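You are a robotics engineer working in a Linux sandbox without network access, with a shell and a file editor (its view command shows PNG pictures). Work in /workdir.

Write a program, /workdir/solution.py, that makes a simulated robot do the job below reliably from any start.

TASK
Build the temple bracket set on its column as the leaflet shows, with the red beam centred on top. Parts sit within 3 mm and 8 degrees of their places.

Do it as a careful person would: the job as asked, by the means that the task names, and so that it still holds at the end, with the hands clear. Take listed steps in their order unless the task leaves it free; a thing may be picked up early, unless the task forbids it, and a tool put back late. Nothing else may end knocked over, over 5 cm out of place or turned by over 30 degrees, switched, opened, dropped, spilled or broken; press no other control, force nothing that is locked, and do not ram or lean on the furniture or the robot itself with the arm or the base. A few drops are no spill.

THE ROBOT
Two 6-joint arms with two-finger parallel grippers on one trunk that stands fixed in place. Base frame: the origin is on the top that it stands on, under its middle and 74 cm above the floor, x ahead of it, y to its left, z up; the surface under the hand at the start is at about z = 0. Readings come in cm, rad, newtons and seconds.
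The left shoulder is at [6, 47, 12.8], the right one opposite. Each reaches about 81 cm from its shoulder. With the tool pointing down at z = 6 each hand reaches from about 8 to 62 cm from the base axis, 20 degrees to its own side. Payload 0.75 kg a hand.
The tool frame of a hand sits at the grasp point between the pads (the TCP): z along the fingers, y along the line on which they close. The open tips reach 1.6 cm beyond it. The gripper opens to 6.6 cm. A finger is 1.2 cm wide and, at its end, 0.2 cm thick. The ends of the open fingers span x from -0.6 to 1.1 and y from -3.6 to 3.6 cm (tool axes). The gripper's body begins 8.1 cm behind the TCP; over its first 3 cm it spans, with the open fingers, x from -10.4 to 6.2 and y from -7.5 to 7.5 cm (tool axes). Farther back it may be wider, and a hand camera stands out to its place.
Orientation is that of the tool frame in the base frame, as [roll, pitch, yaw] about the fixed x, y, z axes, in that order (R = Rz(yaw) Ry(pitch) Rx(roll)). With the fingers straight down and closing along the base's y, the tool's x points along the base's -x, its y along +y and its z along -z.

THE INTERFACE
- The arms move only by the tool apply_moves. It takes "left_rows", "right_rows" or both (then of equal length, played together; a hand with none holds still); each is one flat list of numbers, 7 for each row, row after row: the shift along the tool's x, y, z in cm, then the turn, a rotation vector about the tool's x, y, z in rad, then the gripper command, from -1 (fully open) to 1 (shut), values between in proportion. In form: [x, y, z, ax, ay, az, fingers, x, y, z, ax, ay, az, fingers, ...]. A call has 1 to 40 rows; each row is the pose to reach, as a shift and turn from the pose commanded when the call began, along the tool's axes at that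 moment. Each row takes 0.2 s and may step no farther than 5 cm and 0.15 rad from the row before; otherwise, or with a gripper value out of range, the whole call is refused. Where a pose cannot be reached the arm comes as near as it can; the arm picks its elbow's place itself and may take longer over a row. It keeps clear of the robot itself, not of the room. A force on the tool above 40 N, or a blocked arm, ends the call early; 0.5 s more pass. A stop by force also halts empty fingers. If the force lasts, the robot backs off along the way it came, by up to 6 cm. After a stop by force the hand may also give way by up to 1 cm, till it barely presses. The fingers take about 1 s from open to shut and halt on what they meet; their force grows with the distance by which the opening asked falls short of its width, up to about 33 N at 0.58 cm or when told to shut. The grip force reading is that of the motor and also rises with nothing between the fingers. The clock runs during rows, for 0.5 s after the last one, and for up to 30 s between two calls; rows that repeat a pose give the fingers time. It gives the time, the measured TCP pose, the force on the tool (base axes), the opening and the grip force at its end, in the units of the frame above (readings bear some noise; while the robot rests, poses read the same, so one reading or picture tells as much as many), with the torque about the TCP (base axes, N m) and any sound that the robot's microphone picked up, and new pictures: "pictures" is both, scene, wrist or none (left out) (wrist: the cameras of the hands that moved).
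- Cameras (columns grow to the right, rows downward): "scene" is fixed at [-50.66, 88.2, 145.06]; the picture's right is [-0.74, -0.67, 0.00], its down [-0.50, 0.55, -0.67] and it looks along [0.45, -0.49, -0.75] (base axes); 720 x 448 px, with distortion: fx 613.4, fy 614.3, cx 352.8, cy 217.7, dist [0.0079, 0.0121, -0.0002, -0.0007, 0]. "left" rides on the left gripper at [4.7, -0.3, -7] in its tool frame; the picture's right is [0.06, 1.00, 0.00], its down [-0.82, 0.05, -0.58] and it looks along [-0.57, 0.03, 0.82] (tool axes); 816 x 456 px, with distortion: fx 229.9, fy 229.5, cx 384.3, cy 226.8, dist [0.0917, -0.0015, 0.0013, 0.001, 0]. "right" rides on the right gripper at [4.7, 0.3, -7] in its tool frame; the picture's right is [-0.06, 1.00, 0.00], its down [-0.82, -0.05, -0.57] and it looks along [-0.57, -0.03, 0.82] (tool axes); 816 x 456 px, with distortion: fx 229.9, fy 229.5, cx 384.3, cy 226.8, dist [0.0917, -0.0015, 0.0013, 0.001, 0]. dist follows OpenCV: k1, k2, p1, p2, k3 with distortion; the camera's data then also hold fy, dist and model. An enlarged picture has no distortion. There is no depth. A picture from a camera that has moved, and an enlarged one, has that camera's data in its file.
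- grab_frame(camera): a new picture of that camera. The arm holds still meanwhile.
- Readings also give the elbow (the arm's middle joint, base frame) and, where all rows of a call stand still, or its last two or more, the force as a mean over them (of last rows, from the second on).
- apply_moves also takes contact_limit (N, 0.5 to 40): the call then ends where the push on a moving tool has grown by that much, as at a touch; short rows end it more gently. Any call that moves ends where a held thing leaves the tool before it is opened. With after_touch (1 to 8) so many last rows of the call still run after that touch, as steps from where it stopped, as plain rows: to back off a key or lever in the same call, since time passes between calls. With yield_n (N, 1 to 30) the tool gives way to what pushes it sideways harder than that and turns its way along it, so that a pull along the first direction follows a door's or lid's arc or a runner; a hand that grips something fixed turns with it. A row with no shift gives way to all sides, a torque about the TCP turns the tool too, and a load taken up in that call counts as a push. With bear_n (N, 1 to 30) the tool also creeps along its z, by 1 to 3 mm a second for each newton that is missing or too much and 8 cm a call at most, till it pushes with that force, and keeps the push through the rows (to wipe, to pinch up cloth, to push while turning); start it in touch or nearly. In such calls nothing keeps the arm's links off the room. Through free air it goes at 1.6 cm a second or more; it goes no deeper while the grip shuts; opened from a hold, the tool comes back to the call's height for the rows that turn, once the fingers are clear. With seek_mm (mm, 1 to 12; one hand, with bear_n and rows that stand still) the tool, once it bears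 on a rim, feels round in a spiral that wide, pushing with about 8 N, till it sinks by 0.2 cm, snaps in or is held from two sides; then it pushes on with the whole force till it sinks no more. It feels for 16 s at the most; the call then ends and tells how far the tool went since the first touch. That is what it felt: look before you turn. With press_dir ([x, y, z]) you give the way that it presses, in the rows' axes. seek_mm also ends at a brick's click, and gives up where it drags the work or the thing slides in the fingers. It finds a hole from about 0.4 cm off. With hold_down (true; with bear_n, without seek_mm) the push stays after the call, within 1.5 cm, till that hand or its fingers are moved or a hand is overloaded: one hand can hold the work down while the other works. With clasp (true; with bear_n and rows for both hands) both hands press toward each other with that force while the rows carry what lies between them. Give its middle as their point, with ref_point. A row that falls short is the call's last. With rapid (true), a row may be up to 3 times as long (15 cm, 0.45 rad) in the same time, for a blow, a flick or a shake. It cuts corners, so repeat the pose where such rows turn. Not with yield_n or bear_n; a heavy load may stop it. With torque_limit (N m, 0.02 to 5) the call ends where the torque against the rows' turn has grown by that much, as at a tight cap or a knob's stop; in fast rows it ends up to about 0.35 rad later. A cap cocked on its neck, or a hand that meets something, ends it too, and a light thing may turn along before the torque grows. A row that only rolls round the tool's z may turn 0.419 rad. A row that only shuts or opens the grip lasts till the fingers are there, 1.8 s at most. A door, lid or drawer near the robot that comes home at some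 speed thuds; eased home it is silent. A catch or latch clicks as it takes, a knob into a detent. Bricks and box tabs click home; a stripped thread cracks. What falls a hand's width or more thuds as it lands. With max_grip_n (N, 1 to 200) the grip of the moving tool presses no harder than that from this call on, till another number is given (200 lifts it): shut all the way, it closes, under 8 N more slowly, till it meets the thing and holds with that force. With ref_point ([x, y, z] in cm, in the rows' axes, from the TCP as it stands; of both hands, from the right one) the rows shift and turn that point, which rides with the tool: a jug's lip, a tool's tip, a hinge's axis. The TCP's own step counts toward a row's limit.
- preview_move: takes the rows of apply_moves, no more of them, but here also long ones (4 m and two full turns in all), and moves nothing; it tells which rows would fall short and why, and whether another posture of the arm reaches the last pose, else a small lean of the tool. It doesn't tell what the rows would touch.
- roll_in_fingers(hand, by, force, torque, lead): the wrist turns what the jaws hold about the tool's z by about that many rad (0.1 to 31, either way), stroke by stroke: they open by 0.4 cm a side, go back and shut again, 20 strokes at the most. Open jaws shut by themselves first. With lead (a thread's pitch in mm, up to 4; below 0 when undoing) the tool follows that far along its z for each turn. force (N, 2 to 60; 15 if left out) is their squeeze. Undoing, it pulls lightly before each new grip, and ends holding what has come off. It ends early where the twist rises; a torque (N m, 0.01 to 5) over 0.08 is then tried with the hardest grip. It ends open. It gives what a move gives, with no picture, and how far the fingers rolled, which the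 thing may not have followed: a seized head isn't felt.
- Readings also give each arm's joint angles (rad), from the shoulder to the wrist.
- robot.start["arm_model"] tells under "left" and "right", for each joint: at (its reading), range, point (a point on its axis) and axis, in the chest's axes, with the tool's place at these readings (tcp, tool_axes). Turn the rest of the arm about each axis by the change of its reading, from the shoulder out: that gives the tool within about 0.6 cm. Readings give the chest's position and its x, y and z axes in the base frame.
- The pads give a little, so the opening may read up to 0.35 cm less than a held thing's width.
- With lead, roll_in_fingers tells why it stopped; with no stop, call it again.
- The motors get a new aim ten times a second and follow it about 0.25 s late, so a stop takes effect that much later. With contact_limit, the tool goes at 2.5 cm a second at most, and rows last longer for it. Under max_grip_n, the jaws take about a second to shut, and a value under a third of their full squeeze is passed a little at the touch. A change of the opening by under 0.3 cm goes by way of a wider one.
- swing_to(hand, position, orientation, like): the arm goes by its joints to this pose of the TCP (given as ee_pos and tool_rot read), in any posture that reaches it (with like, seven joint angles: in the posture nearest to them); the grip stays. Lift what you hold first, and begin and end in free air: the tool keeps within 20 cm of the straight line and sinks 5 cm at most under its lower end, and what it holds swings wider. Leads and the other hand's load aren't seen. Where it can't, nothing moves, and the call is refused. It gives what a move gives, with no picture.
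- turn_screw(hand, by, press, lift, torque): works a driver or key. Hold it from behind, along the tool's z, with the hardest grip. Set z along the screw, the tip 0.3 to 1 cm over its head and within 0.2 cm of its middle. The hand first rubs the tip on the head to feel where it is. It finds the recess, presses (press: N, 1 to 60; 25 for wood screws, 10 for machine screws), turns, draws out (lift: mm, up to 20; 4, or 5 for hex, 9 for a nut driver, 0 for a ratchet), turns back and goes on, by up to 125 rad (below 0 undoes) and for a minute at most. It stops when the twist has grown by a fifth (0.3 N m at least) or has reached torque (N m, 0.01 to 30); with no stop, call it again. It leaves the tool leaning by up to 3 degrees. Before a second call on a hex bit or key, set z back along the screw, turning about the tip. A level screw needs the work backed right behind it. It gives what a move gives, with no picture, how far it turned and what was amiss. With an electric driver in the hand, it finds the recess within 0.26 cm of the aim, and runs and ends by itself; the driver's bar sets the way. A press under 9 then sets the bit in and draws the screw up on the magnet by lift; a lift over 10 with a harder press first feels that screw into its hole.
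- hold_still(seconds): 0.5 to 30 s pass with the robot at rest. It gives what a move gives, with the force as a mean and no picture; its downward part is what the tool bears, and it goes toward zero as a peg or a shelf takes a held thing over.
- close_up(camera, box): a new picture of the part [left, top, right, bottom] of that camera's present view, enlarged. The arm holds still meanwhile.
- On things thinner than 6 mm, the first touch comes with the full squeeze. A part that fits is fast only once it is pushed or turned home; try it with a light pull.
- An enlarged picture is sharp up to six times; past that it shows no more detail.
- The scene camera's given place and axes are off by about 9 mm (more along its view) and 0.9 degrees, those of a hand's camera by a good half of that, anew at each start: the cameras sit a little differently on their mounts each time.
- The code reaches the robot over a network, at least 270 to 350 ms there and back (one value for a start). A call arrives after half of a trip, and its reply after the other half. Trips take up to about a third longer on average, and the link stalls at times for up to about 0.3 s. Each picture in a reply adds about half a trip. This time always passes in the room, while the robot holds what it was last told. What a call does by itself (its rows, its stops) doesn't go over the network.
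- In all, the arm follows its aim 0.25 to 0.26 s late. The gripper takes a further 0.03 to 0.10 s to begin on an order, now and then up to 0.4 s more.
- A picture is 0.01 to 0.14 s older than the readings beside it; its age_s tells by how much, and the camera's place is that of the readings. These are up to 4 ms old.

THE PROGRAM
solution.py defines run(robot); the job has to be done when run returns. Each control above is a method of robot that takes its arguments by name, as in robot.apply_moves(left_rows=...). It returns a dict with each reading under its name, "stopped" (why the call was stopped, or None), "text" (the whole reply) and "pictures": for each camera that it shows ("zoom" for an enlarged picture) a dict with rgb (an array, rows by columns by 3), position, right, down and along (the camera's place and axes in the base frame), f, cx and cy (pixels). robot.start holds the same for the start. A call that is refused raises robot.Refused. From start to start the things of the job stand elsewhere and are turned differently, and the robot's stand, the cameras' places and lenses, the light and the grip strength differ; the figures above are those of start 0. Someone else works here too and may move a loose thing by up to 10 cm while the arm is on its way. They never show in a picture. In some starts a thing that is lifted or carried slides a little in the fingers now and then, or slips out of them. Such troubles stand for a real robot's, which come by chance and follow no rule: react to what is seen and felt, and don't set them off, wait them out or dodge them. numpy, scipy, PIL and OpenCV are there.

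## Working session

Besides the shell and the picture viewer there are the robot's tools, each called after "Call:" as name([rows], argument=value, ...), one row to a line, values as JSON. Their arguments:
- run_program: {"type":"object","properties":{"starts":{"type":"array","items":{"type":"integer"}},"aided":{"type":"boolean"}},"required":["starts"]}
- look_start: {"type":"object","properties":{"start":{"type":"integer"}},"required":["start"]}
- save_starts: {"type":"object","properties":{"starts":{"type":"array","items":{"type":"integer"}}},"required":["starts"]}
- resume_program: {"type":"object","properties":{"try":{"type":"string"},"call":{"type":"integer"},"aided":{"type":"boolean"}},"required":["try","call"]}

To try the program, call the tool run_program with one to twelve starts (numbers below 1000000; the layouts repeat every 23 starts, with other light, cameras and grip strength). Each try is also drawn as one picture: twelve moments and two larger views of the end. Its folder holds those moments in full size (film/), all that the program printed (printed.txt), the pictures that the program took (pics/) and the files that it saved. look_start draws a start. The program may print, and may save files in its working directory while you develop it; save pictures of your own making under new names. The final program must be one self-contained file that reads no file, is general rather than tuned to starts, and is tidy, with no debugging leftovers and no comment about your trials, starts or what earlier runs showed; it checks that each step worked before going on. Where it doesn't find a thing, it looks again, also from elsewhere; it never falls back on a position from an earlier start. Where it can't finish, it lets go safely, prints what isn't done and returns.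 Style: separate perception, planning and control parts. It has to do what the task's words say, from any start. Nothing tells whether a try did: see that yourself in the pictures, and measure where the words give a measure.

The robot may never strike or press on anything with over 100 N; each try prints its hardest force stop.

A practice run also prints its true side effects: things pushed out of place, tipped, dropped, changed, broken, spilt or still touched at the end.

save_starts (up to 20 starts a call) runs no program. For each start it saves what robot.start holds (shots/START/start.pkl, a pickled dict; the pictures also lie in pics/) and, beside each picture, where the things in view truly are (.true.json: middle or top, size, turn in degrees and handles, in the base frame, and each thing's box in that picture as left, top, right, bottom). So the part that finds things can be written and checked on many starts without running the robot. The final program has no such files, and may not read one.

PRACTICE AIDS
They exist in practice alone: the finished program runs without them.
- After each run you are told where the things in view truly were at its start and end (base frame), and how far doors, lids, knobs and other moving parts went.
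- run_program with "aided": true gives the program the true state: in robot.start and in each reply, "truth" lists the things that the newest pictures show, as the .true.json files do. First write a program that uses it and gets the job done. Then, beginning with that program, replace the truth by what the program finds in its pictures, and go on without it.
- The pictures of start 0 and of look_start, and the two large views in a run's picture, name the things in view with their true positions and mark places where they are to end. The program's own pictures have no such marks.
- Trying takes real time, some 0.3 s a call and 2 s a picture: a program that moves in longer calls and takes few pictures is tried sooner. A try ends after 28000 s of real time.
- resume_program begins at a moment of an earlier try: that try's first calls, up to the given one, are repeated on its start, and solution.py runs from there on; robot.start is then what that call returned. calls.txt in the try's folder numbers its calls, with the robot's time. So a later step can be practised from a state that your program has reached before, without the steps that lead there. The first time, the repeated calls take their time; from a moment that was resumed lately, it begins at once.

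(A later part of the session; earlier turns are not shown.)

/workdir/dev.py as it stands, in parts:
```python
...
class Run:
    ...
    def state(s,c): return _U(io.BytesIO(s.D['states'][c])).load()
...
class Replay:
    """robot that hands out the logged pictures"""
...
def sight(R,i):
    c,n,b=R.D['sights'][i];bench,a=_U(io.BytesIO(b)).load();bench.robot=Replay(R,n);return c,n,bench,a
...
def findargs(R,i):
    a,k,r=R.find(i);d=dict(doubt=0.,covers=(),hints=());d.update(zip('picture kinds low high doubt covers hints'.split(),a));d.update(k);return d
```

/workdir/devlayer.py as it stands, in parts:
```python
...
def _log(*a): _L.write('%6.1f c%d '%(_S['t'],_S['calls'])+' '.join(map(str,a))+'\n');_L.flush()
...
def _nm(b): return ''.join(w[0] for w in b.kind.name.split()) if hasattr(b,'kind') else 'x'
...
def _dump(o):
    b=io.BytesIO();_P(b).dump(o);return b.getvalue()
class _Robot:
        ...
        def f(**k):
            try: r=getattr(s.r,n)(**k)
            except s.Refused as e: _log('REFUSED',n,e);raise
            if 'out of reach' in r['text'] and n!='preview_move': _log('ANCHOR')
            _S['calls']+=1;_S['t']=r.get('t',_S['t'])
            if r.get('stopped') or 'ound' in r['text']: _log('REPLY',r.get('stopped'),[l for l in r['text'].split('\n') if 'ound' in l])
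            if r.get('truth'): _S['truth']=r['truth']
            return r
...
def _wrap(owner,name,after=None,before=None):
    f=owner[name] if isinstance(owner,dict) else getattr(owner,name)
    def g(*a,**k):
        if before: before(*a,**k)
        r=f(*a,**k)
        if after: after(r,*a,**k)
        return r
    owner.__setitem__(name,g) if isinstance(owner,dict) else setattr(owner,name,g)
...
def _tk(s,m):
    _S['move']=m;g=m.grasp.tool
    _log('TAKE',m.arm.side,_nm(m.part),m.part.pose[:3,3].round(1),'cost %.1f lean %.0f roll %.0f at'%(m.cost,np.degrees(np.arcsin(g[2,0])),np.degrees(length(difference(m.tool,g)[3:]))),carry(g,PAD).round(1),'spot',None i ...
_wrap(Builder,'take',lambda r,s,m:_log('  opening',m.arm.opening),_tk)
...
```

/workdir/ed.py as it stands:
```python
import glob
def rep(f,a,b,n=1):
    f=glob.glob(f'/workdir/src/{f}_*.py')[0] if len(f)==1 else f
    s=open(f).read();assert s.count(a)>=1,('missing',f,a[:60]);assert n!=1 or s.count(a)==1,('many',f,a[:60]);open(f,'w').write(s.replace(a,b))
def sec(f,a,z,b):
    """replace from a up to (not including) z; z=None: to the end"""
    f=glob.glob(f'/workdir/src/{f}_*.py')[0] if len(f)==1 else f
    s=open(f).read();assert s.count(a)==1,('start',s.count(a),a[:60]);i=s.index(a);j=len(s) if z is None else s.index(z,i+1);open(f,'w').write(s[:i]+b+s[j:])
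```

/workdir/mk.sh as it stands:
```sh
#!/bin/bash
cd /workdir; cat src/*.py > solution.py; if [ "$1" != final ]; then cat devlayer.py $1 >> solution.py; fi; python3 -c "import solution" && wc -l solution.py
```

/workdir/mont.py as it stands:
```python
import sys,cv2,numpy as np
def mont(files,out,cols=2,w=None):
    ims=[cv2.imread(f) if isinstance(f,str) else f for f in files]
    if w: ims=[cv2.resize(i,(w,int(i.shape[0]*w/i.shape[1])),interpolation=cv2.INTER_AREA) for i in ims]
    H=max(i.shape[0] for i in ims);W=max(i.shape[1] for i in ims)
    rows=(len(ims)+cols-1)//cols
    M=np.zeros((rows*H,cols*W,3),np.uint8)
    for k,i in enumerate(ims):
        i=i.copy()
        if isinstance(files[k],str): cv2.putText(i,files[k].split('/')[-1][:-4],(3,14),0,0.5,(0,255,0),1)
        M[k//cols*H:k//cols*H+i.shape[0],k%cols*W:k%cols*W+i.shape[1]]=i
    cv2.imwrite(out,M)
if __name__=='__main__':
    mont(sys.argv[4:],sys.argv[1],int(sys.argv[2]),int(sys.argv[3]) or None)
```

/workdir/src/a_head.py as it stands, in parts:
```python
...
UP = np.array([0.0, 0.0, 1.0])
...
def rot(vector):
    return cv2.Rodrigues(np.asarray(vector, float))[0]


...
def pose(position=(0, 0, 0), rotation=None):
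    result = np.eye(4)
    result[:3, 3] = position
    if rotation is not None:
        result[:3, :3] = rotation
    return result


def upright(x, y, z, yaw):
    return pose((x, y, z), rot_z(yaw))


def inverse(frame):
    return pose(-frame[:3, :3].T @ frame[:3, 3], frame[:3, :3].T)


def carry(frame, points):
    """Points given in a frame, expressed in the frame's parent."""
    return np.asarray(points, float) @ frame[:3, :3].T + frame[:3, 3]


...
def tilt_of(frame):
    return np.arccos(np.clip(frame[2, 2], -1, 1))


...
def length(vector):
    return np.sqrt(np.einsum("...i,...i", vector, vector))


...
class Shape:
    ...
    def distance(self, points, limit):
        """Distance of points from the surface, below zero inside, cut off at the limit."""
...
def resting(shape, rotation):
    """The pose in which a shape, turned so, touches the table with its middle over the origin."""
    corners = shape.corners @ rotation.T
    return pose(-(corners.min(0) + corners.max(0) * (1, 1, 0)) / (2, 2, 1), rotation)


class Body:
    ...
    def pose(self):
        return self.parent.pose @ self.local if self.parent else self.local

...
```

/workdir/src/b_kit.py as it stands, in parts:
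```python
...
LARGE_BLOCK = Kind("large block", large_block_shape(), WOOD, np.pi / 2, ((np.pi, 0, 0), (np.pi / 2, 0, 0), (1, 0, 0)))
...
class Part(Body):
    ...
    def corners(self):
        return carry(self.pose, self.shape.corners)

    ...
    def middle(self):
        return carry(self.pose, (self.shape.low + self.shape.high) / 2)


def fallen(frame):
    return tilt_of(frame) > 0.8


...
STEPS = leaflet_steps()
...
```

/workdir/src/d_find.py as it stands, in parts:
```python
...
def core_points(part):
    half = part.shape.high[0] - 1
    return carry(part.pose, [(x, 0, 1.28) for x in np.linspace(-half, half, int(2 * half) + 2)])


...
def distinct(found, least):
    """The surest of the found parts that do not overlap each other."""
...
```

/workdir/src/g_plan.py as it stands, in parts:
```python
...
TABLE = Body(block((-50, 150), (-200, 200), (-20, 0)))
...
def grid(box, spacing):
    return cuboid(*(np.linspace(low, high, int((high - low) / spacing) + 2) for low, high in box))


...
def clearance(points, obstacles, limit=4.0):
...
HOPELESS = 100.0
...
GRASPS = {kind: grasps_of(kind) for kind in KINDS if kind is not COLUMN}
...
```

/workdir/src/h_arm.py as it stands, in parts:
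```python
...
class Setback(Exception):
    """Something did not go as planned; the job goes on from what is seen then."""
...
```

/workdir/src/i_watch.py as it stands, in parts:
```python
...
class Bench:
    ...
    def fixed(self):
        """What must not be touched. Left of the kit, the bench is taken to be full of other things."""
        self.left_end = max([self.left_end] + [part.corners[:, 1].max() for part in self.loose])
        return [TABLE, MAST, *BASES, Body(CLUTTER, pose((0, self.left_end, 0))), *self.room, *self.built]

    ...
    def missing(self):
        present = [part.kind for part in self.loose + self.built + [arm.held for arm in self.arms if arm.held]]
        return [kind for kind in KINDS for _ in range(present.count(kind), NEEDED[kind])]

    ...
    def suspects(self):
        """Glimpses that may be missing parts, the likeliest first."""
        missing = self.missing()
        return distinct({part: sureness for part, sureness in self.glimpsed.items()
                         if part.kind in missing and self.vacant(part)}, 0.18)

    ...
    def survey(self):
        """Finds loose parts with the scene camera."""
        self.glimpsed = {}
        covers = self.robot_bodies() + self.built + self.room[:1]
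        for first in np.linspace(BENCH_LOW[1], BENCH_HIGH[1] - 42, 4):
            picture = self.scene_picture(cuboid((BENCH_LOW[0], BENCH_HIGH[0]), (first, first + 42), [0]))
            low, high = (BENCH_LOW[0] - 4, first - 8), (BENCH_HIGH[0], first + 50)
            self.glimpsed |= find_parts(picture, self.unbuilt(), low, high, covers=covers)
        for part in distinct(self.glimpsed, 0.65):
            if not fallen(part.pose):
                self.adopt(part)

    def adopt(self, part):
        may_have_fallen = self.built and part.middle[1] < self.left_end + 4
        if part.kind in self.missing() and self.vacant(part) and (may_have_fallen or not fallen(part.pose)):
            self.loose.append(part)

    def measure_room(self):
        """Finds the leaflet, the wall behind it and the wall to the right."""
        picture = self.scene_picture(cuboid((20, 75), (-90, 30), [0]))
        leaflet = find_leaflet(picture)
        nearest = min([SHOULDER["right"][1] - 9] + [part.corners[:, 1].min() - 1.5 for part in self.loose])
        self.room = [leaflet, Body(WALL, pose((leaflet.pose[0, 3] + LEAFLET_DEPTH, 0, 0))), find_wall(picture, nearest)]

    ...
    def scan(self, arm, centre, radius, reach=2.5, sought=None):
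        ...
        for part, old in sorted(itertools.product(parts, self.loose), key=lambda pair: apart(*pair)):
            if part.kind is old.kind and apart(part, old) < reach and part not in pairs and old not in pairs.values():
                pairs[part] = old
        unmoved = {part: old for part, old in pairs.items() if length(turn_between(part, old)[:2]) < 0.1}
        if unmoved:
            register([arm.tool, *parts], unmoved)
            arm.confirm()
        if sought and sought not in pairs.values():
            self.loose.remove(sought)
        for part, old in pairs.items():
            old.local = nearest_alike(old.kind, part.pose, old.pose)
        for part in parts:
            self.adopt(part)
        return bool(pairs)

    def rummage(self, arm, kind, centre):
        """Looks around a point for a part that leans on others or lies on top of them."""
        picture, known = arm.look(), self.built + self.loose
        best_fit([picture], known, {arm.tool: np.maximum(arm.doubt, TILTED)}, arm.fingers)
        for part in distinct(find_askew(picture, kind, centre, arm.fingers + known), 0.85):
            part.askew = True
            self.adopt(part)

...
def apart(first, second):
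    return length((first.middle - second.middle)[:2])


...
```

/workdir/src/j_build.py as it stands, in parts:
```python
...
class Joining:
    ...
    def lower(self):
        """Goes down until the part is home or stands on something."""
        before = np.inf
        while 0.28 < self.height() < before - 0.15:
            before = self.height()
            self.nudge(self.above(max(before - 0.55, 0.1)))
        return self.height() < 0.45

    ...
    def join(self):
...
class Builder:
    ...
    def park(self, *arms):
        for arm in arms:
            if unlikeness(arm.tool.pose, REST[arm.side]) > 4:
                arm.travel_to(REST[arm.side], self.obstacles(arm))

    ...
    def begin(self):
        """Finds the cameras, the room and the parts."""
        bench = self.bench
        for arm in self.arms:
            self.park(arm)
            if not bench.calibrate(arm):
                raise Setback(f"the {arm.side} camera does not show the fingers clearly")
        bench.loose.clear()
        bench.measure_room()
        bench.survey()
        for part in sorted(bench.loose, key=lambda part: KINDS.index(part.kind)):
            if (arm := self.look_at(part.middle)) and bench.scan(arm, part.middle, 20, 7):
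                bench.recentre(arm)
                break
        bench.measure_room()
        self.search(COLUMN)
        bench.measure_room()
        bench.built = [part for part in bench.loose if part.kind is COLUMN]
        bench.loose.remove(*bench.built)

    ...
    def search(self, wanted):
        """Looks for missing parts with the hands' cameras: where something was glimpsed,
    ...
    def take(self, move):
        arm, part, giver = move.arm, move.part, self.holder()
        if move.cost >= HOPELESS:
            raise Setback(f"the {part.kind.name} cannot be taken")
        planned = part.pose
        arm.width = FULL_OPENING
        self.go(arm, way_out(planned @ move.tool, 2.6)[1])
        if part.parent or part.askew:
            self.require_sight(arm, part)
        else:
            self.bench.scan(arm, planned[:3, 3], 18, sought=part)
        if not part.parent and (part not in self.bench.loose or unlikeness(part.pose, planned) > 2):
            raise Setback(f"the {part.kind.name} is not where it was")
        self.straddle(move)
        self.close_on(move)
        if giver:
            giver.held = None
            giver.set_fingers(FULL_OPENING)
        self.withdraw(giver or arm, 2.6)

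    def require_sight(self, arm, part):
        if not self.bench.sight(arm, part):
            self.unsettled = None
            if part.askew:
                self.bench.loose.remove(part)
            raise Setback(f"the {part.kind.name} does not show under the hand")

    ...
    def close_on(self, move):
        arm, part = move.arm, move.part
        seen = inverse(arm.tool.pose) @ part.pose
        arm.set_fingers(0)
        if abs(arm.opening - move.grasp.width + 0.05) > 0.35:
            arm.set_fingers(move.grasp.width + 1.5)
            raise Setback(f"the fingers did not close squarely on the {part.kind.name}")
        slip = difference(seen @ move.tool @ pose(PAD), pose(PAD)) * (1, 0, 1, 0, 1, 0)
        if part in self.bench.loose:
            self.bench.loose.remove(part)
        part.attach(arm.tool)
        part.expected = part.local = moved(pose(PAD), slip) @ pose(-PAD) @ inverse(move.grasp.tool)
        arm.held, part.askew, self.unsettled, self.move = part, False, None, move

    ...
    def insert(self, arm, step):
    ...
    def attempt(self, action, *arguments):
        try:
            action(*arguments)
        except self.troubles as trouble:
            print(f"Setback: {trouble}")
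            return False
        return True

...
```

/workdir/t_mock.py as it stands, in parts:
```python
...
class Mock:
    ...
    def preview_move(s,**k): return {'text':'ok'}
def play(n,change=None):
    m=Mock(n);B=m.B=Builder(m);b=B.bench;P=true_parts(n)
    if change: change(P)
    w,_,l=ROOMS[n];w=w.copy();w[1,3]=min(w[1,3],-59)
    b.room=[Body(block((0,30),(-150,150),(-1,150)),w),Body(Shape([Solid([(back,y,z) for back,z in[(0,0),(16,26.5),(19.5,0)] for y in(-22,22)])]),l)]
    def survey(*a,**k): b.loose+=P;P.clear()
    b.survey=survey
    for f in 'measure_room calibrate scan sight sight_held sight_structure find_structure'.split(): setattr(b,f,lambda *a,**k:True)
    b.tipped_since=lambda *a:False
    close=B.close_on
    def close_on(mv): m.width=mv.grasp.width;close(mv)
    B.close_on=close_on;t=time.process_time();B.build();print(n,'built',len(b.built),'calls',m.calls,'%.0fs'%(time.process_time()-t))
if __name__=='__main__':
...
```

```bash
cd /workdir; cat > /tmp/e.py <<'E'
import sys;sys.path.insert(0,'/workdir')
from ed import *
rep('i','''        for part in distinct(self.glimpsed, 0.65):
            if not fallen(part.pose):
                self.adopt(part)
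''','')
rep('i','"""Finds loose parts with the scene camera."""','"""Looks the bench over with the scene camera."""')
rep('j','''        bench.survey()
        for part in sorted(''','''        bench.survey()
        for part in distinct(bench.glimpsed, 0.65):
            bench.adopt(part)
        for part in sorted(''')
rep('j','''        if move.cost >= HOPELESS:
            raise''','''        if move.cost >= HOPELESS:
            self.bench.forget(part)
            raise''')
rep('j','''        if part in self.bench.loose:
            self.bench.loose.remove(part)
''','''        self.bench.forget(part)
''')
rep('j','''                self.bench.loose.remove(part)
''','''                self.bench.forget(part)
''')
rep('i','''            self.loose.remove(sought)
''','''            self.forget(sought)
''')
rep('i','''    def measure_room(''','''    def forget(self, part):
        if part in self.loose:
            self.loose.remove(part)

    def measure_room(''')
rep('/workdir/t_mock.py','''    def survey(*a,**k): b.loose+=P;P.clear()
    b.survey=survey
''','''    def survey(*a,**k): b.loose+=[p for p in P if p not in b.loose+b.built]
    b.survey=survey;b.rummage=lambda *a:None
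''')
rep('/workdir/t_mock.py','''def play(n,change=None):''','''def setup(n,change=None):''')
rep('/workdir/t_mock.py','''B.close_on=close_on;t=''','''B.close_on=close_on;return m,B,b,P
def play(n):
    m,B,b,P=setup(n);t=''')
E
python3 /tmp/e.py; cat > t_drop.py <<'E'
"""mock: random drops near the structure; does the step get done?"""
from t_mock import *
import contextlib
def com(k):
    g=np.array(grid(zip(k.shape.low+.05,k.shape.high-.05),.15));return g[k.shape.distance(g,1)<0].mean(0)
COM={k:com(k) for k in GRASPS}
def topple(k,R):
    c=k.shape.corners-COM[k];u=R[2].copy()
    for i in range(1500):
        v=c[np.argmin(c@u)];u=u+(.004 if i<1200 else .0005)*(v-(v@u)*u)/length(v);u/=length(u)
    w=R@u;ax=np.cross(w,UP);return rot(ax/(length(ax)+1e-9)*np.arctan2(length(ax),w[2]))@R
def case(seed):
    rng=np.random.default_rng(seed);n=int(rng.integers(23));k=int(rng.integers(1,14));m,B,b,P=setup(n);B.park(*B.arms)
    b.loose=P[1:];b.fixed();b.built=[P[0]]
    for st in STEPS[1:k+1]:
        p=min([p for p in b.loose if p.kind is st.kind],key=lambda p:apart(p,P[0]));b.loose.remove(p);src=p.middle
        if st is not STEPS[k]: p.local=P[0].pose@st.place;b.built.append(p)
    F=[(0,0,0),*p.kind.falls]
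    while 1:
        fi=rng.integers(len(F));xy=P[0].middle+(src-P[0].middle)*rng.random()**2+rng.normal(0,6,3)
        p.local=upright(*xy[:2],1.76*(rng.random()<.3 and P[0].shape.distance(carry(inverse(P[0].pose),[[*xy[:2],1]]),1)[0]<0),rng.uniform(0,7))@resting(p.shape,topple(p.kind,rot(F[fi])))
        pts=np.r_[p.corners,core_points(p)]
        if clearance(pts,[o for o in b.fixed() if o is not TABLE]+b.loose).min()>0 and p.corners[:,0].min()>0: break
    b.loose.append(p);out=[];d0='%d L%d step%d %s fall%d tilt%.0f z%.1f d%.1f'%(seed,n,k,p.kind.name,fi,np.degrees(tilt_of(p.pose)),p.corners[:,2].min(),apart(p,P[0]))
    def scan(arm,c,r,reach=0,sought=None):
        if sought and out and out[-1][0]=='s':
            sought.local=pose((*sought.middle[:2],0))@resting(sought.shape,topple(sought.kind,sought.pose[:3,:3]));out.append('t%.0f'%np.degrees(tilt_of(sought.pose)))
        return True
    b.scan=scan
    for name in('take','set_down','hand_over','insert'):
        def g(*a,f=getattr(B,name),name=name): out.append(name[0].upper()+a[0].arm.side[0]+('' if a[0].part is p else '*')+'%.0f'%a[0].cost if name=='take' else name[0]);return f(*a)
        setattr(B,name,g)
    return m,B,b,p,k,out,d0
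if __name__=='__main__':
  for seed in (range(int(sys.argv[1]),int(sys.argv[2])) if len(sys.argv)==3 else map(int,sys.argv[1].split(','))):
    m,B,b,p,k,out,d0=case(seed);sb=0;txt=io.StringIO()
    with contextlib.redirect_stdout(txt):
        for _ in range(20):
            if len(b.built)>k or sb>=3: break
            if not B.attempt(B.advance,STEPS[k],sb): sb+=1;B.attempt(B.get_clear)
    print('OK  ' if len(b.built)>k else 'FAIL',d0,' '.join(out),*{l[9:50] for l in txt.getvalue().split('\n')},flush=True)
E
export OMP_NUM_THREADS=1 OPENBLAS_NUM_THREADS=1; timeout 500 python3 t_drop.py 0 60 >o1.txt 2>&1 & timeout 500 python3 t_drop.py 60 120 >o2.txt 2>&1; wait; cat o1.txt o2.txt | grep -c OK;  cat o1.txt o2.txt | grep -v "^OK" | cut -c1-220; echo; grep OK o1.txt | head -30
```

```text
119
FAIL 48 L2 step6 small block fall3 tilt90 z0.0 d10.7 Tl100 Tl100 Tr100  the small block cannot be taken

OK   0 L19 step9 long black arm fall1 tilt90 z-0.0 d12.0 Tl9 h Tr1 s Tr0 i 
OK   1 L10 step7 small block fall4 tilt64 z0.0 d9.7 Tl10 s Tr*10 i 
OK   2 L19 step4 small block fall0 tilt0 z0.0 d24.1 Tr*4 i 
OK   3 L18 step2 short reddish arm fall0 tilt0 z0.0 d32.7 Tr1 i 
OK   4 L16 step13 red beam fall1 tilt90 z0.0 d33.4 Tr1 h Tl3 s Tr0 i 
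OK   5 L15 step11 small block fall4 tilt64 z0.0 d9.9 Tr5 s Tr9 i 
OK   6 L10 step7 small block fall0 tilt0 z0.0 d12.6 Tr*10 i 
OK   7 L21 step9 long black arm fall1 tilt90 z0.0 d18.1 Tl2 h Tr2 s Tr0 i 
OK   8 L16 step5 small block fall1 tilt180 z0.0 d14.7 Tr37 s t90 Tr11 s Tr*8 i 
OK   9 L9 step12 small block fall5 tilt64 z0.0 d8.0 Tr35 s t0 Tr0 i 
OK   10 L17 step13 red beam fall1 tilt90 z0.0 d35.7 Tr1 h Tl3 s Tr2 i 
OK   11 L3 step2 short reddish arm fall1 tilt90 z0.0 d13.0 Tl2 h Tr2 s Tr0 i 
OK   12 L14 step4 small block fall5 tilt64 z0.0 d10.6 Tl8 s Tr*6 i 
OK   13 L20 step12 small block fall4 tilt64 z0.0 d18.3 Tr4 s Tr0 i 
OK   14 L3 step11 small block fall3 tilt90 z0.0 d27.7 Tr11 s Tr9 i 
OK   15 L21 step10 small block fall4 tilt64 z0.0 d8.1 Tr34 s t64 Tr4 s Tr*10 i 
OK   16 L12 step8 long reddish arm fall1 tilt90 z0.0 d12.7 Tl2 h Tr2 s Tr0 i 
OK   17 L17 step11 small block fall0 tilt0 z0.0 d24.0 Tr*10 i 
OK   18 L20 step6 small block fall1 tilt180 z0.0 d12.4 Tl36 s t90 Tr11 s Tr*9 i 
OK   19 L13 step6 small block fall5 tilt64 z0.0 d14.9 Tr7 s Tr*10 i 
OK   20 L20 step4 small block fall2 tilt90 z0.0 d12.6 Tr14 s t0 Tr*6 i 
OK   21 L6 step11 small block fall2 tilt90 z0.0 d11.1 Tr15 s t0 Tr10 i 
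OK   22 L17 step5 small block fall1 tilt180 z0.0 d21.0 Tr36 s t90 Tr11 s Tr7 i 
OK   23 L0 step10 small block fall2 tilt90 z0.0 d14.0 Tr34 s t64 Tr4 s Tr9 i 
OK   24 L8 step5 small block fall4 tilt64 z0.0 d11.5 Tr6 s Tl10 i 
OK   25 L11 step3 short black arm fall0 tilt0 z1.8 d6.3 Tr4 i 
OK   26 L19 step7 small block fall3 tilt90 z0.0 d12.4 Tl23 s Tr*7 i 
OK   27 L0 step10 small block fall1 tilt180 z0.0 d26.9 Tr36 s t90 Tr14 s Tr*10 i 
OK   28 L15 step12 small block fall1 tilt180 z0.0 d21.3 Tr36 s t90 Tr11 s Tl0 i 
OK   29 L21 step1 large block fall2 tilt90 z1.8 d7.0 Tr9 s Tr0 i 
```

```bash
cd /workdir; cat > exp/drops.py <<'E'

_ins=Builder.insert;_done=set();_rng=np.random.default_rng()
def _insert(s,arm,step):
    n=STEPS.index(step)
    if n not in _done:
        _done.add(n)
        if _rng.random()<.4:
            def send(commands):
                del arm.send
                k=max(int(len(commands)*_rng.uniform(.3,1))-1,1);_log('DROP',n,k,len(commands))
                arm.send(commands[:k]);arm.width=arm.opening+.7;arm.send(commands[k:k+3]);raise Setback('dropped on purpose')
            arm.send=send
    _ins(s,arm,step)
Builder.insert=_insert
E
cat >> devlayer.py <<'E'
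def _fa(r,*a):
    _log('ASKEW%d'%len(_S['pics']),'p',a[0].number,_nm(Part(a[1],np.eye(4))),'; '.join('%.2f %s t%.0f'%(s,p.middle.round(1),np.degrees(tilt_of(p.pose))) for p,s in r.items()));_S['pics'].append(_dump((a,{},r)))
_wrap(globals(),'find_askew',_fa)
_wrap(Builder,'look_at',None,lambda s,p:_log('LOOK',p.round(1),[_nm(Part(k,np.eye(4))) for k in s.bench.missing()]))
E
sed -i "s/_nm(m.part),m.part.pose\[:3,3\].round(1),/_nm(m.part),m.part.pose[:3,3].round(1),'tilt %.0f'%np.degrees(tilt_of(m.part.pose)),/" devlayer.py
cat > st.py <<'E'
import sys,glob,re
for d in sorted(glob.glob('/workdir/runs/'+sys.argv[1]+'*')):
    o=[]
    for l in open(d+'/log.txt'):
        w=l.split()
        if 'Error' in l: o.append(l.strip())
        if len(w)<3: continue
        k=w[2]
        if k=='INSERT': o.append(w[3]+w[4][0])
        elif k=='DIP': o[-1]+='+' if w[4]=='True' else '-'
        elif k=='SETDOWN': o.append('sd')
        elif k=='HANDOVER': o.append('HO')
        elif k=='LOOK': o.append('L')
        elif k.startswith('ASKEW'): o.append('A%s(%s)'%(k[5:],w[6] if len(w)>6 else ''))
        elif k=='DROP': o.append('DROP')
        elif k=='TAKE' and (m:=re.search(r'tilt (\d+)',l)) and int(m[1])>3: o.append('T'+m[1])
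        elif k in('REFUSED','ANCHOR'): o.append(k.lower())
        elif k=='END': o.append('END %s %s cpu%s'%(w[0],w[1],w[4]))
        elif k=='SETBACK':
            t=' '.join(w[3:])
            if 'on purpose' in t or ('left the' in t and o[-1]=='DROP'): continue
            for a,b in[('left the tool','SLIP'),('force on','FORCE'),('not where','moved'),('its seat','unclear'),('to be seen','unseen'),('under the hand','nosight'),('squarely','unsquare'),('get around','noaround'),('cannot be','notake'),('sit right','notright')]:
                if a in t: t=b
            o.append('[%s %s]'%(w[1],t[:60]))
    print(d[14:],re.sub(r'L( L)+',lambda m:'L%d'%m[0].count('L'),' '.join(o)))
E
export OMP_NUM_THREADS=1 OPENBLAS_NUM_THREADS=1; ./mk.sh exp/drops.py; python3 t_mock.py 4; python3 - <<'E'
from dev import *
# replay a scan, a rummage and a sight on recorded pictures
R=Run('025_start25');c=sorted(R.D['states'])[1];B=R.state(c);b=B.bench;b.glimpsed={};d=findargs(R,5);arm=B.arms[1]
arm.tool.local=d['picture'].camera.parent.local;p=[p for p in b.loose if p.kind is LARGE_BLOCK][0]
for f in (lambda:b.scan(arm,p.middle,18,sought=p),lambda:b.sight(arm,p),lambda:(b.forget(p),b.rummage(arm,p.kind,p.middle)),lambda:b.sight(arm,b.loose[-1])):
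    arm.robot=Replay(R,d['picture'].number);print(f(),len(b.loose),b.loose[-1].askew,b.suspects())
E
```

```text
2459 solution.py
4 built 14 calls 344 10s
True 13 False []
True 13 False []
(None, None) 13 True []
True 13 True []
```

Call:
run_program(starts=[27,35,39,40,41,43])

```text
start 27: the program ran to its end; ended at 1771 s after 1246 calls; force stops 0; side effects: none; picture: runs/026_start27/film.png
truly, at the start (base frame, cm): stone-footed column middle [40.2, -15.6, 4.5], turned -106.0 degrees; large bearing block middle [32.4, 2.8, 1.8], turned -106.0 degrees; short reddish arm middle [62.5, 9.9, 1.6], turned -48.0 degrees; short black arm middle [27.6, 20.9, 1.6], turned 146.0 degrees; long reddish arm middle [47.2, 5.0, 1.6], turned -83.0 degrees; long black arm middle [25.4, -6.7, 1.6], turned -94.0 degrees; small bearing block middle [45.9, -27.5, 1.2], turned 173.0 degrees; small bearing block middle [40.3, -34.4, 1.2], turned -36.0 degrees; small bearing block middle [27.8, -35.9, 1.2], turned 139.0 degrees; small bearing block middle [26.5, -44.3, 1.2], turned 145.0 degrees; small bearing block middle [38.5, -27.8, 1.2], turned -33.0 degrees; small bearing block middle [19.9, -38.3, 1.2], turned 140.0 degrees; small bearing block middle [14.3, -59.5, 1.2], turned 55.0 degrees; eave beam middle [39.8, -51.5, 1.2], turned -76.0 degrees; arch panel middle [39.8, 43.6, 6.5], turned 0.0 degrees; lattice panel middle [39.8, 48.0, 6.5], turned 0.0 degrees
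truly, at the end (base frame, cm): stone-footed column middle [40.2, -15.6, 4.5], turned -106.0 degrees; large bearing block middle [40.3, -15.6, 9.6], turned -16.0 degrees; short reddish arm middle [40.2, -15.6, 11.4], turned -106.0 degrees; short black arm middle [40.2, -15.6, 11.4], turned 164.0 degrees; long reddish arm middle [40.3, -15.6, 15.3], turned -106.0 degrees; long black arm middle [40.3, -15.6, 15.3], turned -16.0 degrees; small bearing block middle [35.1, -14.2, 13.6], turned -16.0 degrees; small bearing block middle [45.3, -17.0, 13.6], turned 165.0 degrees; small bearing block middle [41.7, -10.5, 13.5], turned 74.0 degrees; small bearing block middle [38.8, -20.7, 13.6], turned -106.0 degrees; small bearing block middle [40.4, -15.6, 17.5], turned -107.0 degrees; small bearing block middle [42.7, -7.0, 17.4], turned 74.0 degrees; small bearing block middle [14.3, -59.5, 1.2], turned 55.0 degrees; eave beam middle [39.8, -51.5, 1.2], turned -76.0 degrees; arch panel middle [39.8, 43.6, 6.5], turned 0.0 degrees; lattice panel middle [39.8, 48.0, 6.5], turned 0.0 degrees
Setback: dropped on purpose
Setback: the large block is not where it was
Setback: the large block is not where it was
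Setback: the large block is not where it was
Setback: the large block is not where it was
Setback: the large block is not where it was
Setback: the large block is not where it was
Setback: the short reddish arm is not where it was
Setback: the short black arm does not show under the hand
Setback: the short black arm is not where it was
Setback: the left arm was stopped: stopped in row 1 (left hand): the held thing left the tool; the commanded pose is now the measured one
Setback: dropped on purpose
Setback: dropped on purpose
Setback: dropped on purpose
Setback: the right arm was stopped: stopped in row 10 (right hand): the held thing left the tool; the commanded pose is now the measured one
Setback: the small block cannot be taken
Setback: the small block cannot be taken
Setback: the small block cannot be taken
Setback: the small block cannot be taken
Setback: the small block cannot be taken
Setback: the small block cannot be taken
Setback: the small block cannot be taken
Setback: the small block cannot be taken
Setback: the small block cannot be taken
Setback: the small block cannot be taken
Not done: small block, red beam

start 35: the program ran to its end; ended at 1548 s after 994 calls; force stops 0; side effects: none; picture: runs/026_start35/film.png
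truly, at the start (base frame, cm): stone-footed column middle [27.2, -3.2, 4.5], turned 173.0 degrees; large bearing block middle [10.9, -18.8, 1.8], turned -69.0 degrees; short reddish arm middle [11.5, 16.7, 1.6], turned 113.0 degrees; short black arm middle [25.3, 7.5, 1.6], turned 178.0 degrees; long reddish arm middle [40.3, 14.7, 1.6], turned -176.0 degrees; long black arm middle [48.2, -1.9, 1.6], turned -94.0 degrees; small bearing block middle [20.1, -52.4, 1.2], turned -15.0 degrees; small bearing block middle [27.0, -21.6, 1.2], turned 131.0 degrees; small bearing block middle [50.2, -23.4, 1.2], turned -147.0 degrees; small bearing block middle [41.6, -36.6, 1.2], turned 24.0 degrees; small bearing block middle [38.4, -10.6, 1.2], turned -162.0 degrees; small bearing block middle [23.6, -32.4, 1.2], turned -164.0 degrees; small bearing block middle [43.0, -24.0, 1.2], turned -160.0 degrees; eave beam middle [58.4, -37.8, 1.2], turned -5.0 degrees; lattice panel middle [39.8, 49.2, 6.5], turned 0.0 degrees; arch panel middle [39.8, 53.6, 6.5], turned 0.0 degrees
truly, at the end (base frame, cm): stone-footed column middle [27.2, -3.2, 4.5], turned 173.0 degrees; short reddish arm middle [27.2, -3.2, 11.4], turned -6.0 degrees; short black arm middle [27.2, -3.3, 11.4], turned -96.0 degrees; long reddish arm middle [27.3, -3.2, 15.3], turned 173.0 degrees; long black arm middle [27.3, -3.2, 15.3], turned -96.0 degrees; small bearing block middle [36.3, -4.3, 17.4], turned 173.0 degrees; small bearing block middle [32.5, -3.8, 13.5], turned 174.0 degrees; small bearing block middle [27.3, -3.2, 17.4], turned 173.0 degrees; small bearing block middle [26.7, -8.5, 13.6], turned 84.0 degrees; small bearing block middle [18.4, -2.1, 17.4], turned -7.0 degrees;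 small bearing block middle [22.0, -2.6, 13.5], turned -6.0 degrees; eave beam middle [27.3, -3.2, 18.8], turned -7.0 degrees; plain panel middle [39.8, 44.8, 6.5], turned 0.0 degrees; lattice panel middle [39.8, 49.2, 6.5], turned 0.0 degrees; leaf halo middle [39.8, 40.2, 6.6], turned 0.0 degrees; arch panel middle [39.8, 53.6, 6.5], turned 0.0 degrees
Setback: dropped on purpose
Setback: dropped on purpose
Setback: the small block is not where it was
Setback: dropped on purpose
Setback: dropped on purpose
Setback: the long reddish arm does not show under the hand
Setback: the long reddish arm is not where it was
Setback: dropped on purpose
Setback: the small block and its seat do not show clearly

start 39: the program ran to its end; ended at 1121 s after 842 calls; force stops 0; side effects: none; picture: runs/026_start39/film.png
truly, at the start (base frame, cm): stone-footed column middle [32.9, -10.7, 4.5], turned -84.0 degrees; large bearing block middle [21.6, -15.8, 1.8], turned -66.0 degrees; short reddish arm middle [31.4, 14.8, 1.6], turned 6.0 degrees; short black arm middle [14.7, -7.6, 1.6], turned -178.0 degrees; long reddish arm middle [43.5, 9.6, 1.6], turned -88.0 degrees; long black arm middle [7.9, 16.5, 1.6], turned 59.0 degrees; small bearing block middle [38.1, -22.1, 1.2], turned -116.0 degrees; small bearing block middle [26.1, -41.5, 1.2], turned -42.0 degrees; small bearing block middle [40.7, -28.4, 1.2], turned 23.0 degrees; small bearing block middle [17.7, -34.5, 1.2], turned 73.0 degrees; small bearing block middle [22.5, -51.2, 1.2], turned -67.0 degrees; small bearing block middle [36.6, -45.9, 1.2], turned -94.0 degrees; small bearing block middle [45.7, -18.5, 1.2], turned 93.0 degrees; eave beam middle [35.0, -34.9, 1.2], turned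 -2.0 degrees; plain panel middle [34.8, 44.8, 6.5], turned 0.0 degrees; lattice panel middle [34.8, 49.2, 6.5], turned 0.0 degrees
truly, at the end (base frame, cm): stone-footed column middle [32.9, -10.7, 4.5], turned -84.0 degrees; large bearing block middle [32.9, -10.7, 9.6], turned 6.0 degrees; short reddish arm middle [32.8, -10.7, 11.4], turned -84.0 degrees; short black arm middle [32.8, -10.7, 11.4], turned -173.0 degrees; long reddish arm middle [32.9, -10.7, 15.3], turned -84.0 degrees; long black arm middle [32.9, -10.7, 15.3], turned -174.0 degrees; small bearing block middle [27.6, -11.3, 13.6], turned 7.0 degrees; small bearing block middle [32.8, -10.7, 17.4], turned -84.0 degrees; small bearing block middle [32.3, -5.5, 13.5], turned 96.0 degrees; small bearing block middle [31.9, -1.8, 17.4], turned -84.0 degrees; small bearing block middle [33.8, -19.6, 17.4], turned 96.0 degrees; small bearing block middle [33.5, -16.0, 13.5], turned -83.0 degrees; small bearing block middle [38.1, -10.1, 13.6], turned 7.0 degrees; eave beam middle [32.8, -10.7, 18.8], turned -84.0 degrees; plain panel middle [34.8, 44.8, 6.5], turned 0.0 degrees; lattice panel middle [34.8, 49.2, 6.5], turned 0.0 degrees
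Setback: the left camera does not show the fingers clearly
Setback: dropped on purpose
Setback: dropped on purpose
Setback: dropped on purpose
Setback: dropped on purpose

start 40: the program ran to its end; ended at 1465 s after 490 calls; force stops 0; side effects: none; picture: runs/026_start40/film.png
truly, at the start (base frame, cm): stone-footed column middle [31.9, -6.3, 4.5], turned -33.0 degrees; large bearing block middle [54.4, 19.2, 1.8], turned 65.0 degrees; short reddish arm middle [19.6, 17.0, 1.6], turned -125.0 degrees; short black arm middle [27.4, 19.2, 1.6], turned -86.0 degrees; long reddish arm middle [20.1, -5.9, 1.6], turned 90.0 degrees; long black arm middle [37.7, 16.0, 1.6], turned 81.0 degrees; small bearing block middle [9.2, 2.7, 1.2], turned -46.0 degrees; small bearing block middle [17.1, -20.7, 1.2], turned -127.0 degrees; small bearing block middle [24.2, -20.0, 1.2], turned -111.0 degrees; small bearing block middle [11.5, -32.8, 1.2], turned -9.0 degrees; small bearing block middle [12.1, -7.6, 1.2], turned 23.0 degrees; small bearing block middle [23.0, -35.0, 1.2], turned -73.0 degrees; small bearing block middle [48.8, -42.0, 1.2], turned -75.0 degrees; eave beam middle [41.3, -32.9, 1.2], turned 84.0 degrees; leaflet middle [56.7, -12.6, 13.3], turned -89.0 degrees; leaf halo middle [34.8, 40.2, 6.6], turned 0.0 degrees
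truly, at the end (base frame, cm): stone-footed column middle [31.9, -6.3, 4.5], turned -33.0 degrees; large bearing block middle [32.0, -6.3, 9.6], turned -34.0 degrees; short reddish arm middle [26.1, -3.5, 6.2], turned 170.0 degrees; short black arm middle [27.4, 19.2, 1.6], turned -86.0 degrees; long reddish arm middle [20.1, -5.9, 1.6], turned 90.0 degrees; long black arm middle [37.7, 16.0, 1.6], turned 81.0 degrees; small bearing block middle [9.2, 2.7, 1.2], turned -46.0 degrees; small bearing block middle [17.1, -20.7, 1.2], turned -127.0 degrees; small bearing block middle [24.2, -20.0, 1.2], turned -111.0 degrees; small bearing block middle [11.5, -32.8, 1.2], turned -9.0 degrees; small bearing block middle [12.1, -7.6, 1.2], turned 23.0 degrees; small bearing block middle [23.0, -35.0, 1.2], turned -73.0 degrees; small bearing block middle [48.8, -42.0, 1.2], turned -75.0 degrees; eave beam middle [41.3, -32.9, 1.2], turned 84.0 degrees; plain panel middle [34.8, 44.7, 6.5], turned 0.0 degrees; leaf halo middle [34.8, 40.2, 6.6], turned 0.0 degrees
Setback: the large block is not where it was
Setback: the large block and its seat do not show clearly
Setback: dropped on purpose
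Setback: the short reddish arm is not to be seen
Setback: the short reddish arm is not to be seen
Setback: the short reddish arm is not to be seen
Setback: the short reddish arm is not to be seen
Setback: the short reddish arm is not to be seen
Setback: the short reddish arm is not to be seen
Setback: the short reddish arm is not to be seen
Setback: the short reddish arm is not to be seen
Setback: the short reddish arm is not to be seen
Not done: short reddish arm, short black arm, small block, small block, small block, small block, long reddish arm, long black arm, small block, small block, small block, red beam

start 41: the program ran to its end; ended at 1554 s after 1178 calls; force stops 0; side effects: none; picture: runs/026_start41/film.png
truly, at the start (base frame, cm): stone-footed column middle [41.4, -18.5, 4.5], turned -93.0 degrees; large bearing block middle [32.2, -2.1, 1.8], turned 174.0 degrees; short reddish arm middle [12.2, 7.4, 1.6], turned -173.0 degrees; short black arm middle [30.8, 16.2, 1.6], turned 90.0 degrees; long reddish arm middle [41.8, 21.5, 1.6], turned 90.0 degrees; long black arm middle [49.3, 13.0, 1.6], turned -93.0 degrees; small bearing block middle [17.1, -13.5, 1.2], turned -173.0 degrees; small bearing block middle [31.2, -29.0, 1.2], turned 56.0 degrees; small bearing block middle [22.0, 1.5, 1.2], turned -3.0 degrees; small bearing block middle [21.4, -29.5, 1.2], turned 126.0 degrees; small bearing block middle [45.2, -1.0, 1.2], turned -38.0 degrees; small bearing block middle [22.3, -42.3, 1.2], turned 54.0 degrees; small bearing block middle [38.0, -37.0, 1.2], turned 60.0 degrees; eave beam middle [46.8, -43.9, 1.2], turned -80.0 degrees; leaflet middle [63.8, -4.4, 13.3], turned -87.0 degrees; censer lid middle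 [28.3, 39.0, 1.5], turned -90.0 degrees
truly, at the end (base frame, cm): stone-footed column middle [41.4, -18.5, 4.5], turned -93.0 degrees; large bearing block middle [41.4, -18.6, 9.6], turned 87.0 degrees; short reddish arm middle [41.4, -18.6, 11.4], turned 87.0 degrees; short black arm middle [41.4, -18.6, 11.4], turned -3.0 degrees; long reddish arm middle [41.4, -18.6, 15.3], turned 87.0 degrees; long black arm middle [41.4, -18.6, 15.3], turned 177.0 degrees; small bearing block middle [46.7, -18.9, 13.6], turned 177.0 degrees; small bearing block middle [41.1, -23.9, 13.5], turned -93.0 degrees; small bearing block middle [41.6, -13.3, 13.5], turned 88.0 degrees; small bearing block middle [41.8, -9.6, 17.4], turned 87.0 degrees; small bearing block middle [41.0, -27.6, 17.4], turned -93.0 degrees; small bearing block middle [41.4, -18.6, 17.4], turned -93.0 degrees; small bearing block middle [36.1, -18.3, 13.6], turned 177.0 degrees; eave beam middle [41.4, -18.6, 18.8], turned 87.0 degrees; plain panel middle [39.8, 44.8, 6.5], turned 0.0 degrees; lattice panel middle [39.8, 49.2, 6.5], turned 0.0 degrees
Setback: dropped on purpose
Setback: dropped on purpose
Setback: dropped on purpose
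Setback: the small block cannot be taken
Setback: the small block cannot be taken
Setback: dropped on purpose
Setback: dropped on purpose

start 43: the program ran to its end; ended at 931 s after 728 calls; force stops 0; side effects: none; picture: runs/026_start43/film.png
truly, at the start (base frame, cm): stone-footed column middle [31.7, -11.8, 4.5], turned -20.0 degrees; large bearing block middle [33.0, 5.4, 1.8], turned 55.0 degrees; short reddish arm middle [21.2, 19.0, 1.6], turned -117.0 degrees; short black arm middle [44.6, 2.0, 1.6], turned -93.0 degrees; long reddish arm middle [51.4, -5.7, 1.6], turned 92.0 degrees; long black arm middle [44.8, 28.3, 1.6], turned 170.0 degrees; small bearing block middle [27.0, -37.5, 1.2], turned -85.0 degrees; small bearing block middle [48.6, -23.3, 1.2], turned -38.0 degrees; small bearing block middle [46.2, -13.7, 1.2], turned 38.0 degrees; small bearing block middle [18.1, -18.3, 1.2], turned 53.0 degrees; small bearing block middle [24.4, -50.9, 1.2], turned -159.0 degrees; small bearing block middle [33.3, -35.6, 1.2], turned 17.0 degrees; small bearing block middle [39.3, -30.9, 1.2], turned -98.0 degrees; eave beam middle [49.1, -41.4, 1.2], turned 97.0 degrees; lattice panel middle [39.8, 49.2, 6.5], turned 0.0 degrees; plain panel middle [39.8, 44.7, 6.5], turned 0.0 degrees
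truly, at the end (base frame, cm): stone-footed column middle [31.7, -11.8, 4.5], turned -20.0 degrees; large bearing block middle [31.7, -11.8, 9.6], turned 160.0 degrees; short reddish arm middle [31.6, -11.8, 11.4], turned 160.0 degrees; short black arm middle [31.7, -11.8, 11.4], turned -109.0 degrees; long reddish arm middle [31.6, -11.9, 15.3], turned 160.0 degrees; long black arm middle [31.6, -11.9, 15.3], turned 70.0 degrees; small bearing block middle [31.6, -11.9, 17.4], turned 160.0 degrees; small bearing block middle [36.7, -13.6, 13.5], turned -20.0 degrees; small bearing block middle [29.9, -16.8, 13.6], turned 71.0 degrees; small bearing block middle [33.4, -6.8, 13.6], turned -110.0 degrees; small bearing block middle [40.1, -14.9, 17.4], turned -20.0 degrees; small bearing block middle [23.2, -8.8, 17.4], turned 160.0 degrees; small bearing block middle [26.7, -10.1, 13.5], turned -20.0 degrees; eave beam middle [31.7, -11.9, 18.8], turned 160.0 degrees; plain panel middle [39.8, 44.7, 6.5], turned 0.0 degrees; lattice panel middle [39.8, 49.2, 6.5], turned 0.0 degrees
Setback: the small block does not show under the hand
Setback: the small block is not where it was
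Setback: dropped on purpose
Setback: the red beam is not where it was
```

```bash
cd /workdir; python3 st.py 026
```

```text
026_start27 L4 1r DROP L T180 sd T85 [c68 moved] L T90 [c78 moved] L T90 [c88 moved] L T90 [c98 moved] L T90 [c108 moved] L T90 [c118 moved] L T90 sd 1r+ sd [c213 moved] L 2r+ [c273 nosight] [c275 moved] L sd [c297 SLIP] L T90 HO T44 sd 3r++ 4r DROP L T64 sd 4r+ 5r+ 6r+ 7r+ sd 8r+ 9r DROP L A96(0.96) T91 HO T49 sd 9r++ 10r+ 11r DROP L 11r [c994 SLIP] L T90 sd 11r+ [c1079 notake] L [c1097 notake] L [c1115 notake] L [c1134 notake] L [c1153 notake] L [c1172 notake] L [c1190 notake] L [c1209 notake] L [c1227 notake] L [c1245 notake] END 1771.0 c1246 cpu439
026_start35 L10 1r DROP L A19(0.86) T156 sd 1r+ 2l+ 3l DROP L A29() L2 T90 HO T45 sd 3r++ 4r+ [c372 moved] L 5r DROP L A46(0.46) L A48() L A50(0.53) L T64 sd 5r+ 6r+ 7r DROP L 7r+ [c613 nosight] [c615 moved] L 8l DROP L 8l+ 9r++ 10r+ 11r+ 12r [c867 unclear] 12r-+ 13r+ END 1548.0 c994 cpu322
026_start39 [c2 the left camera does not show the fingers clearly] L4 1r+ 2l DROP L T90 HO T46 sd 2r+ 3r DROP L T90 HO T45 sd 3r++ 4r+ 5r DROP L 5r+ 6r DROP L 6r+ 7r+ 8r+ sd 9r++ 10r+ 11r+ 12r+ 13r+ END 1120.6 c842 cpu153
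026_start40 L2 [c18 moved] 1l [c35 unclear] 1l+ 2l DROP L A14(0.24) L10 [c107 unseen] L8 A37(0.28) L9 [c153 unseen] L8 A59(0.08) L9 [c199 unseen] L8 A81(0.42) L9 [c247 unseen] L8 A103(0.25) L10 [c295 unseen] L10 A128(0.30) L8 [c345 unseen] L10 A151(0.16) L8 [c395 unseen] L8 A172(0.27) L10 [c443 unseen] L8 A195(0.17) L9 [c489 unseen] END 1465.2 c490 cpu649
026_start41 L3 1r DROP L T180 sd T85 sd 1r+ 2r DROP L T90 HO T43 sd 2r+ 3r++ 4r DROP L T64 [c401 notake] L T64 [c452 notake] L T64 sd 4r-+ 5r+ 6r+ 7r DROP L T90 sd 7r+ sd 8r+ sd 9r++ 10r+ 11r+ sd 12r+ 13r DROP L T90 HO T47 sd 13r+ END 1553.8 c1178 cpu194
026_start43 L4 1r+ 2r+ 3r++ 4r+ 5r+ 6r+ 7r+ 8r+ sd 9r++ [c489 nosight] [c491 moved] 10r+ 11r DROP L T90 sd 11r+ 12r+ T90 [c670 moved] L 13r+ END 930.9 c728 cpu118
```

```bash
cd /workdir; cp -r src bak/8; wc -l src/*; ls; ls runs 2>/dev/null | tail -20
```

```text
   197 src/a_head.py
   165 src/b_kit.py
   297 src/c_fit.py
   272 src/d_find.py
    47 src/e_room.py
    50 src/f_kin.py
   390 src/g_plan.py
   233 src/h_arm.py
   247 src/i_watch.py
   467 src/j_build.py
  2365 total
all_truth.txt
an1.py
an2.py
bak
bundle.py
colstat.py
crop.py
dev.py
devlayer.py
dimfit.py
dimfit2.py
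dimfit3.py
ed.py
exp
lg.py
log.txt
mk.sh
mont.py
o1.txt
o2.txt
pics
plot_layouts.py
pre.sh
rooms.pkl
rows.pkl
runs
shots
show.py
solution.py
src
st.py
st.sh
start0
t1.py
t2.py
t3.py
t_askew.py
t_askew2.py
t_band.py
t_blk.py
t_dist.py
t_drop.py
t_e10.py
t_e6.py
t_e7.py
t_e9.py
t_err.py
t_find.py
t_find2.py
t_finds.py
t_idle.py
t_mock.py
t_nudge.py
t_plan.py
t_room.py
t_slips.py
t_susp.py
v
walls.py
024_start0
024_start13
024_start19
024_start5
025_start24
025_start25
025_start27
025_start29
025_start30
025_start31
025_start32
025_start34
025_start35
025_start37
026_start27
026_start35
026_start39
026_start40
026_start41
026_start43
```

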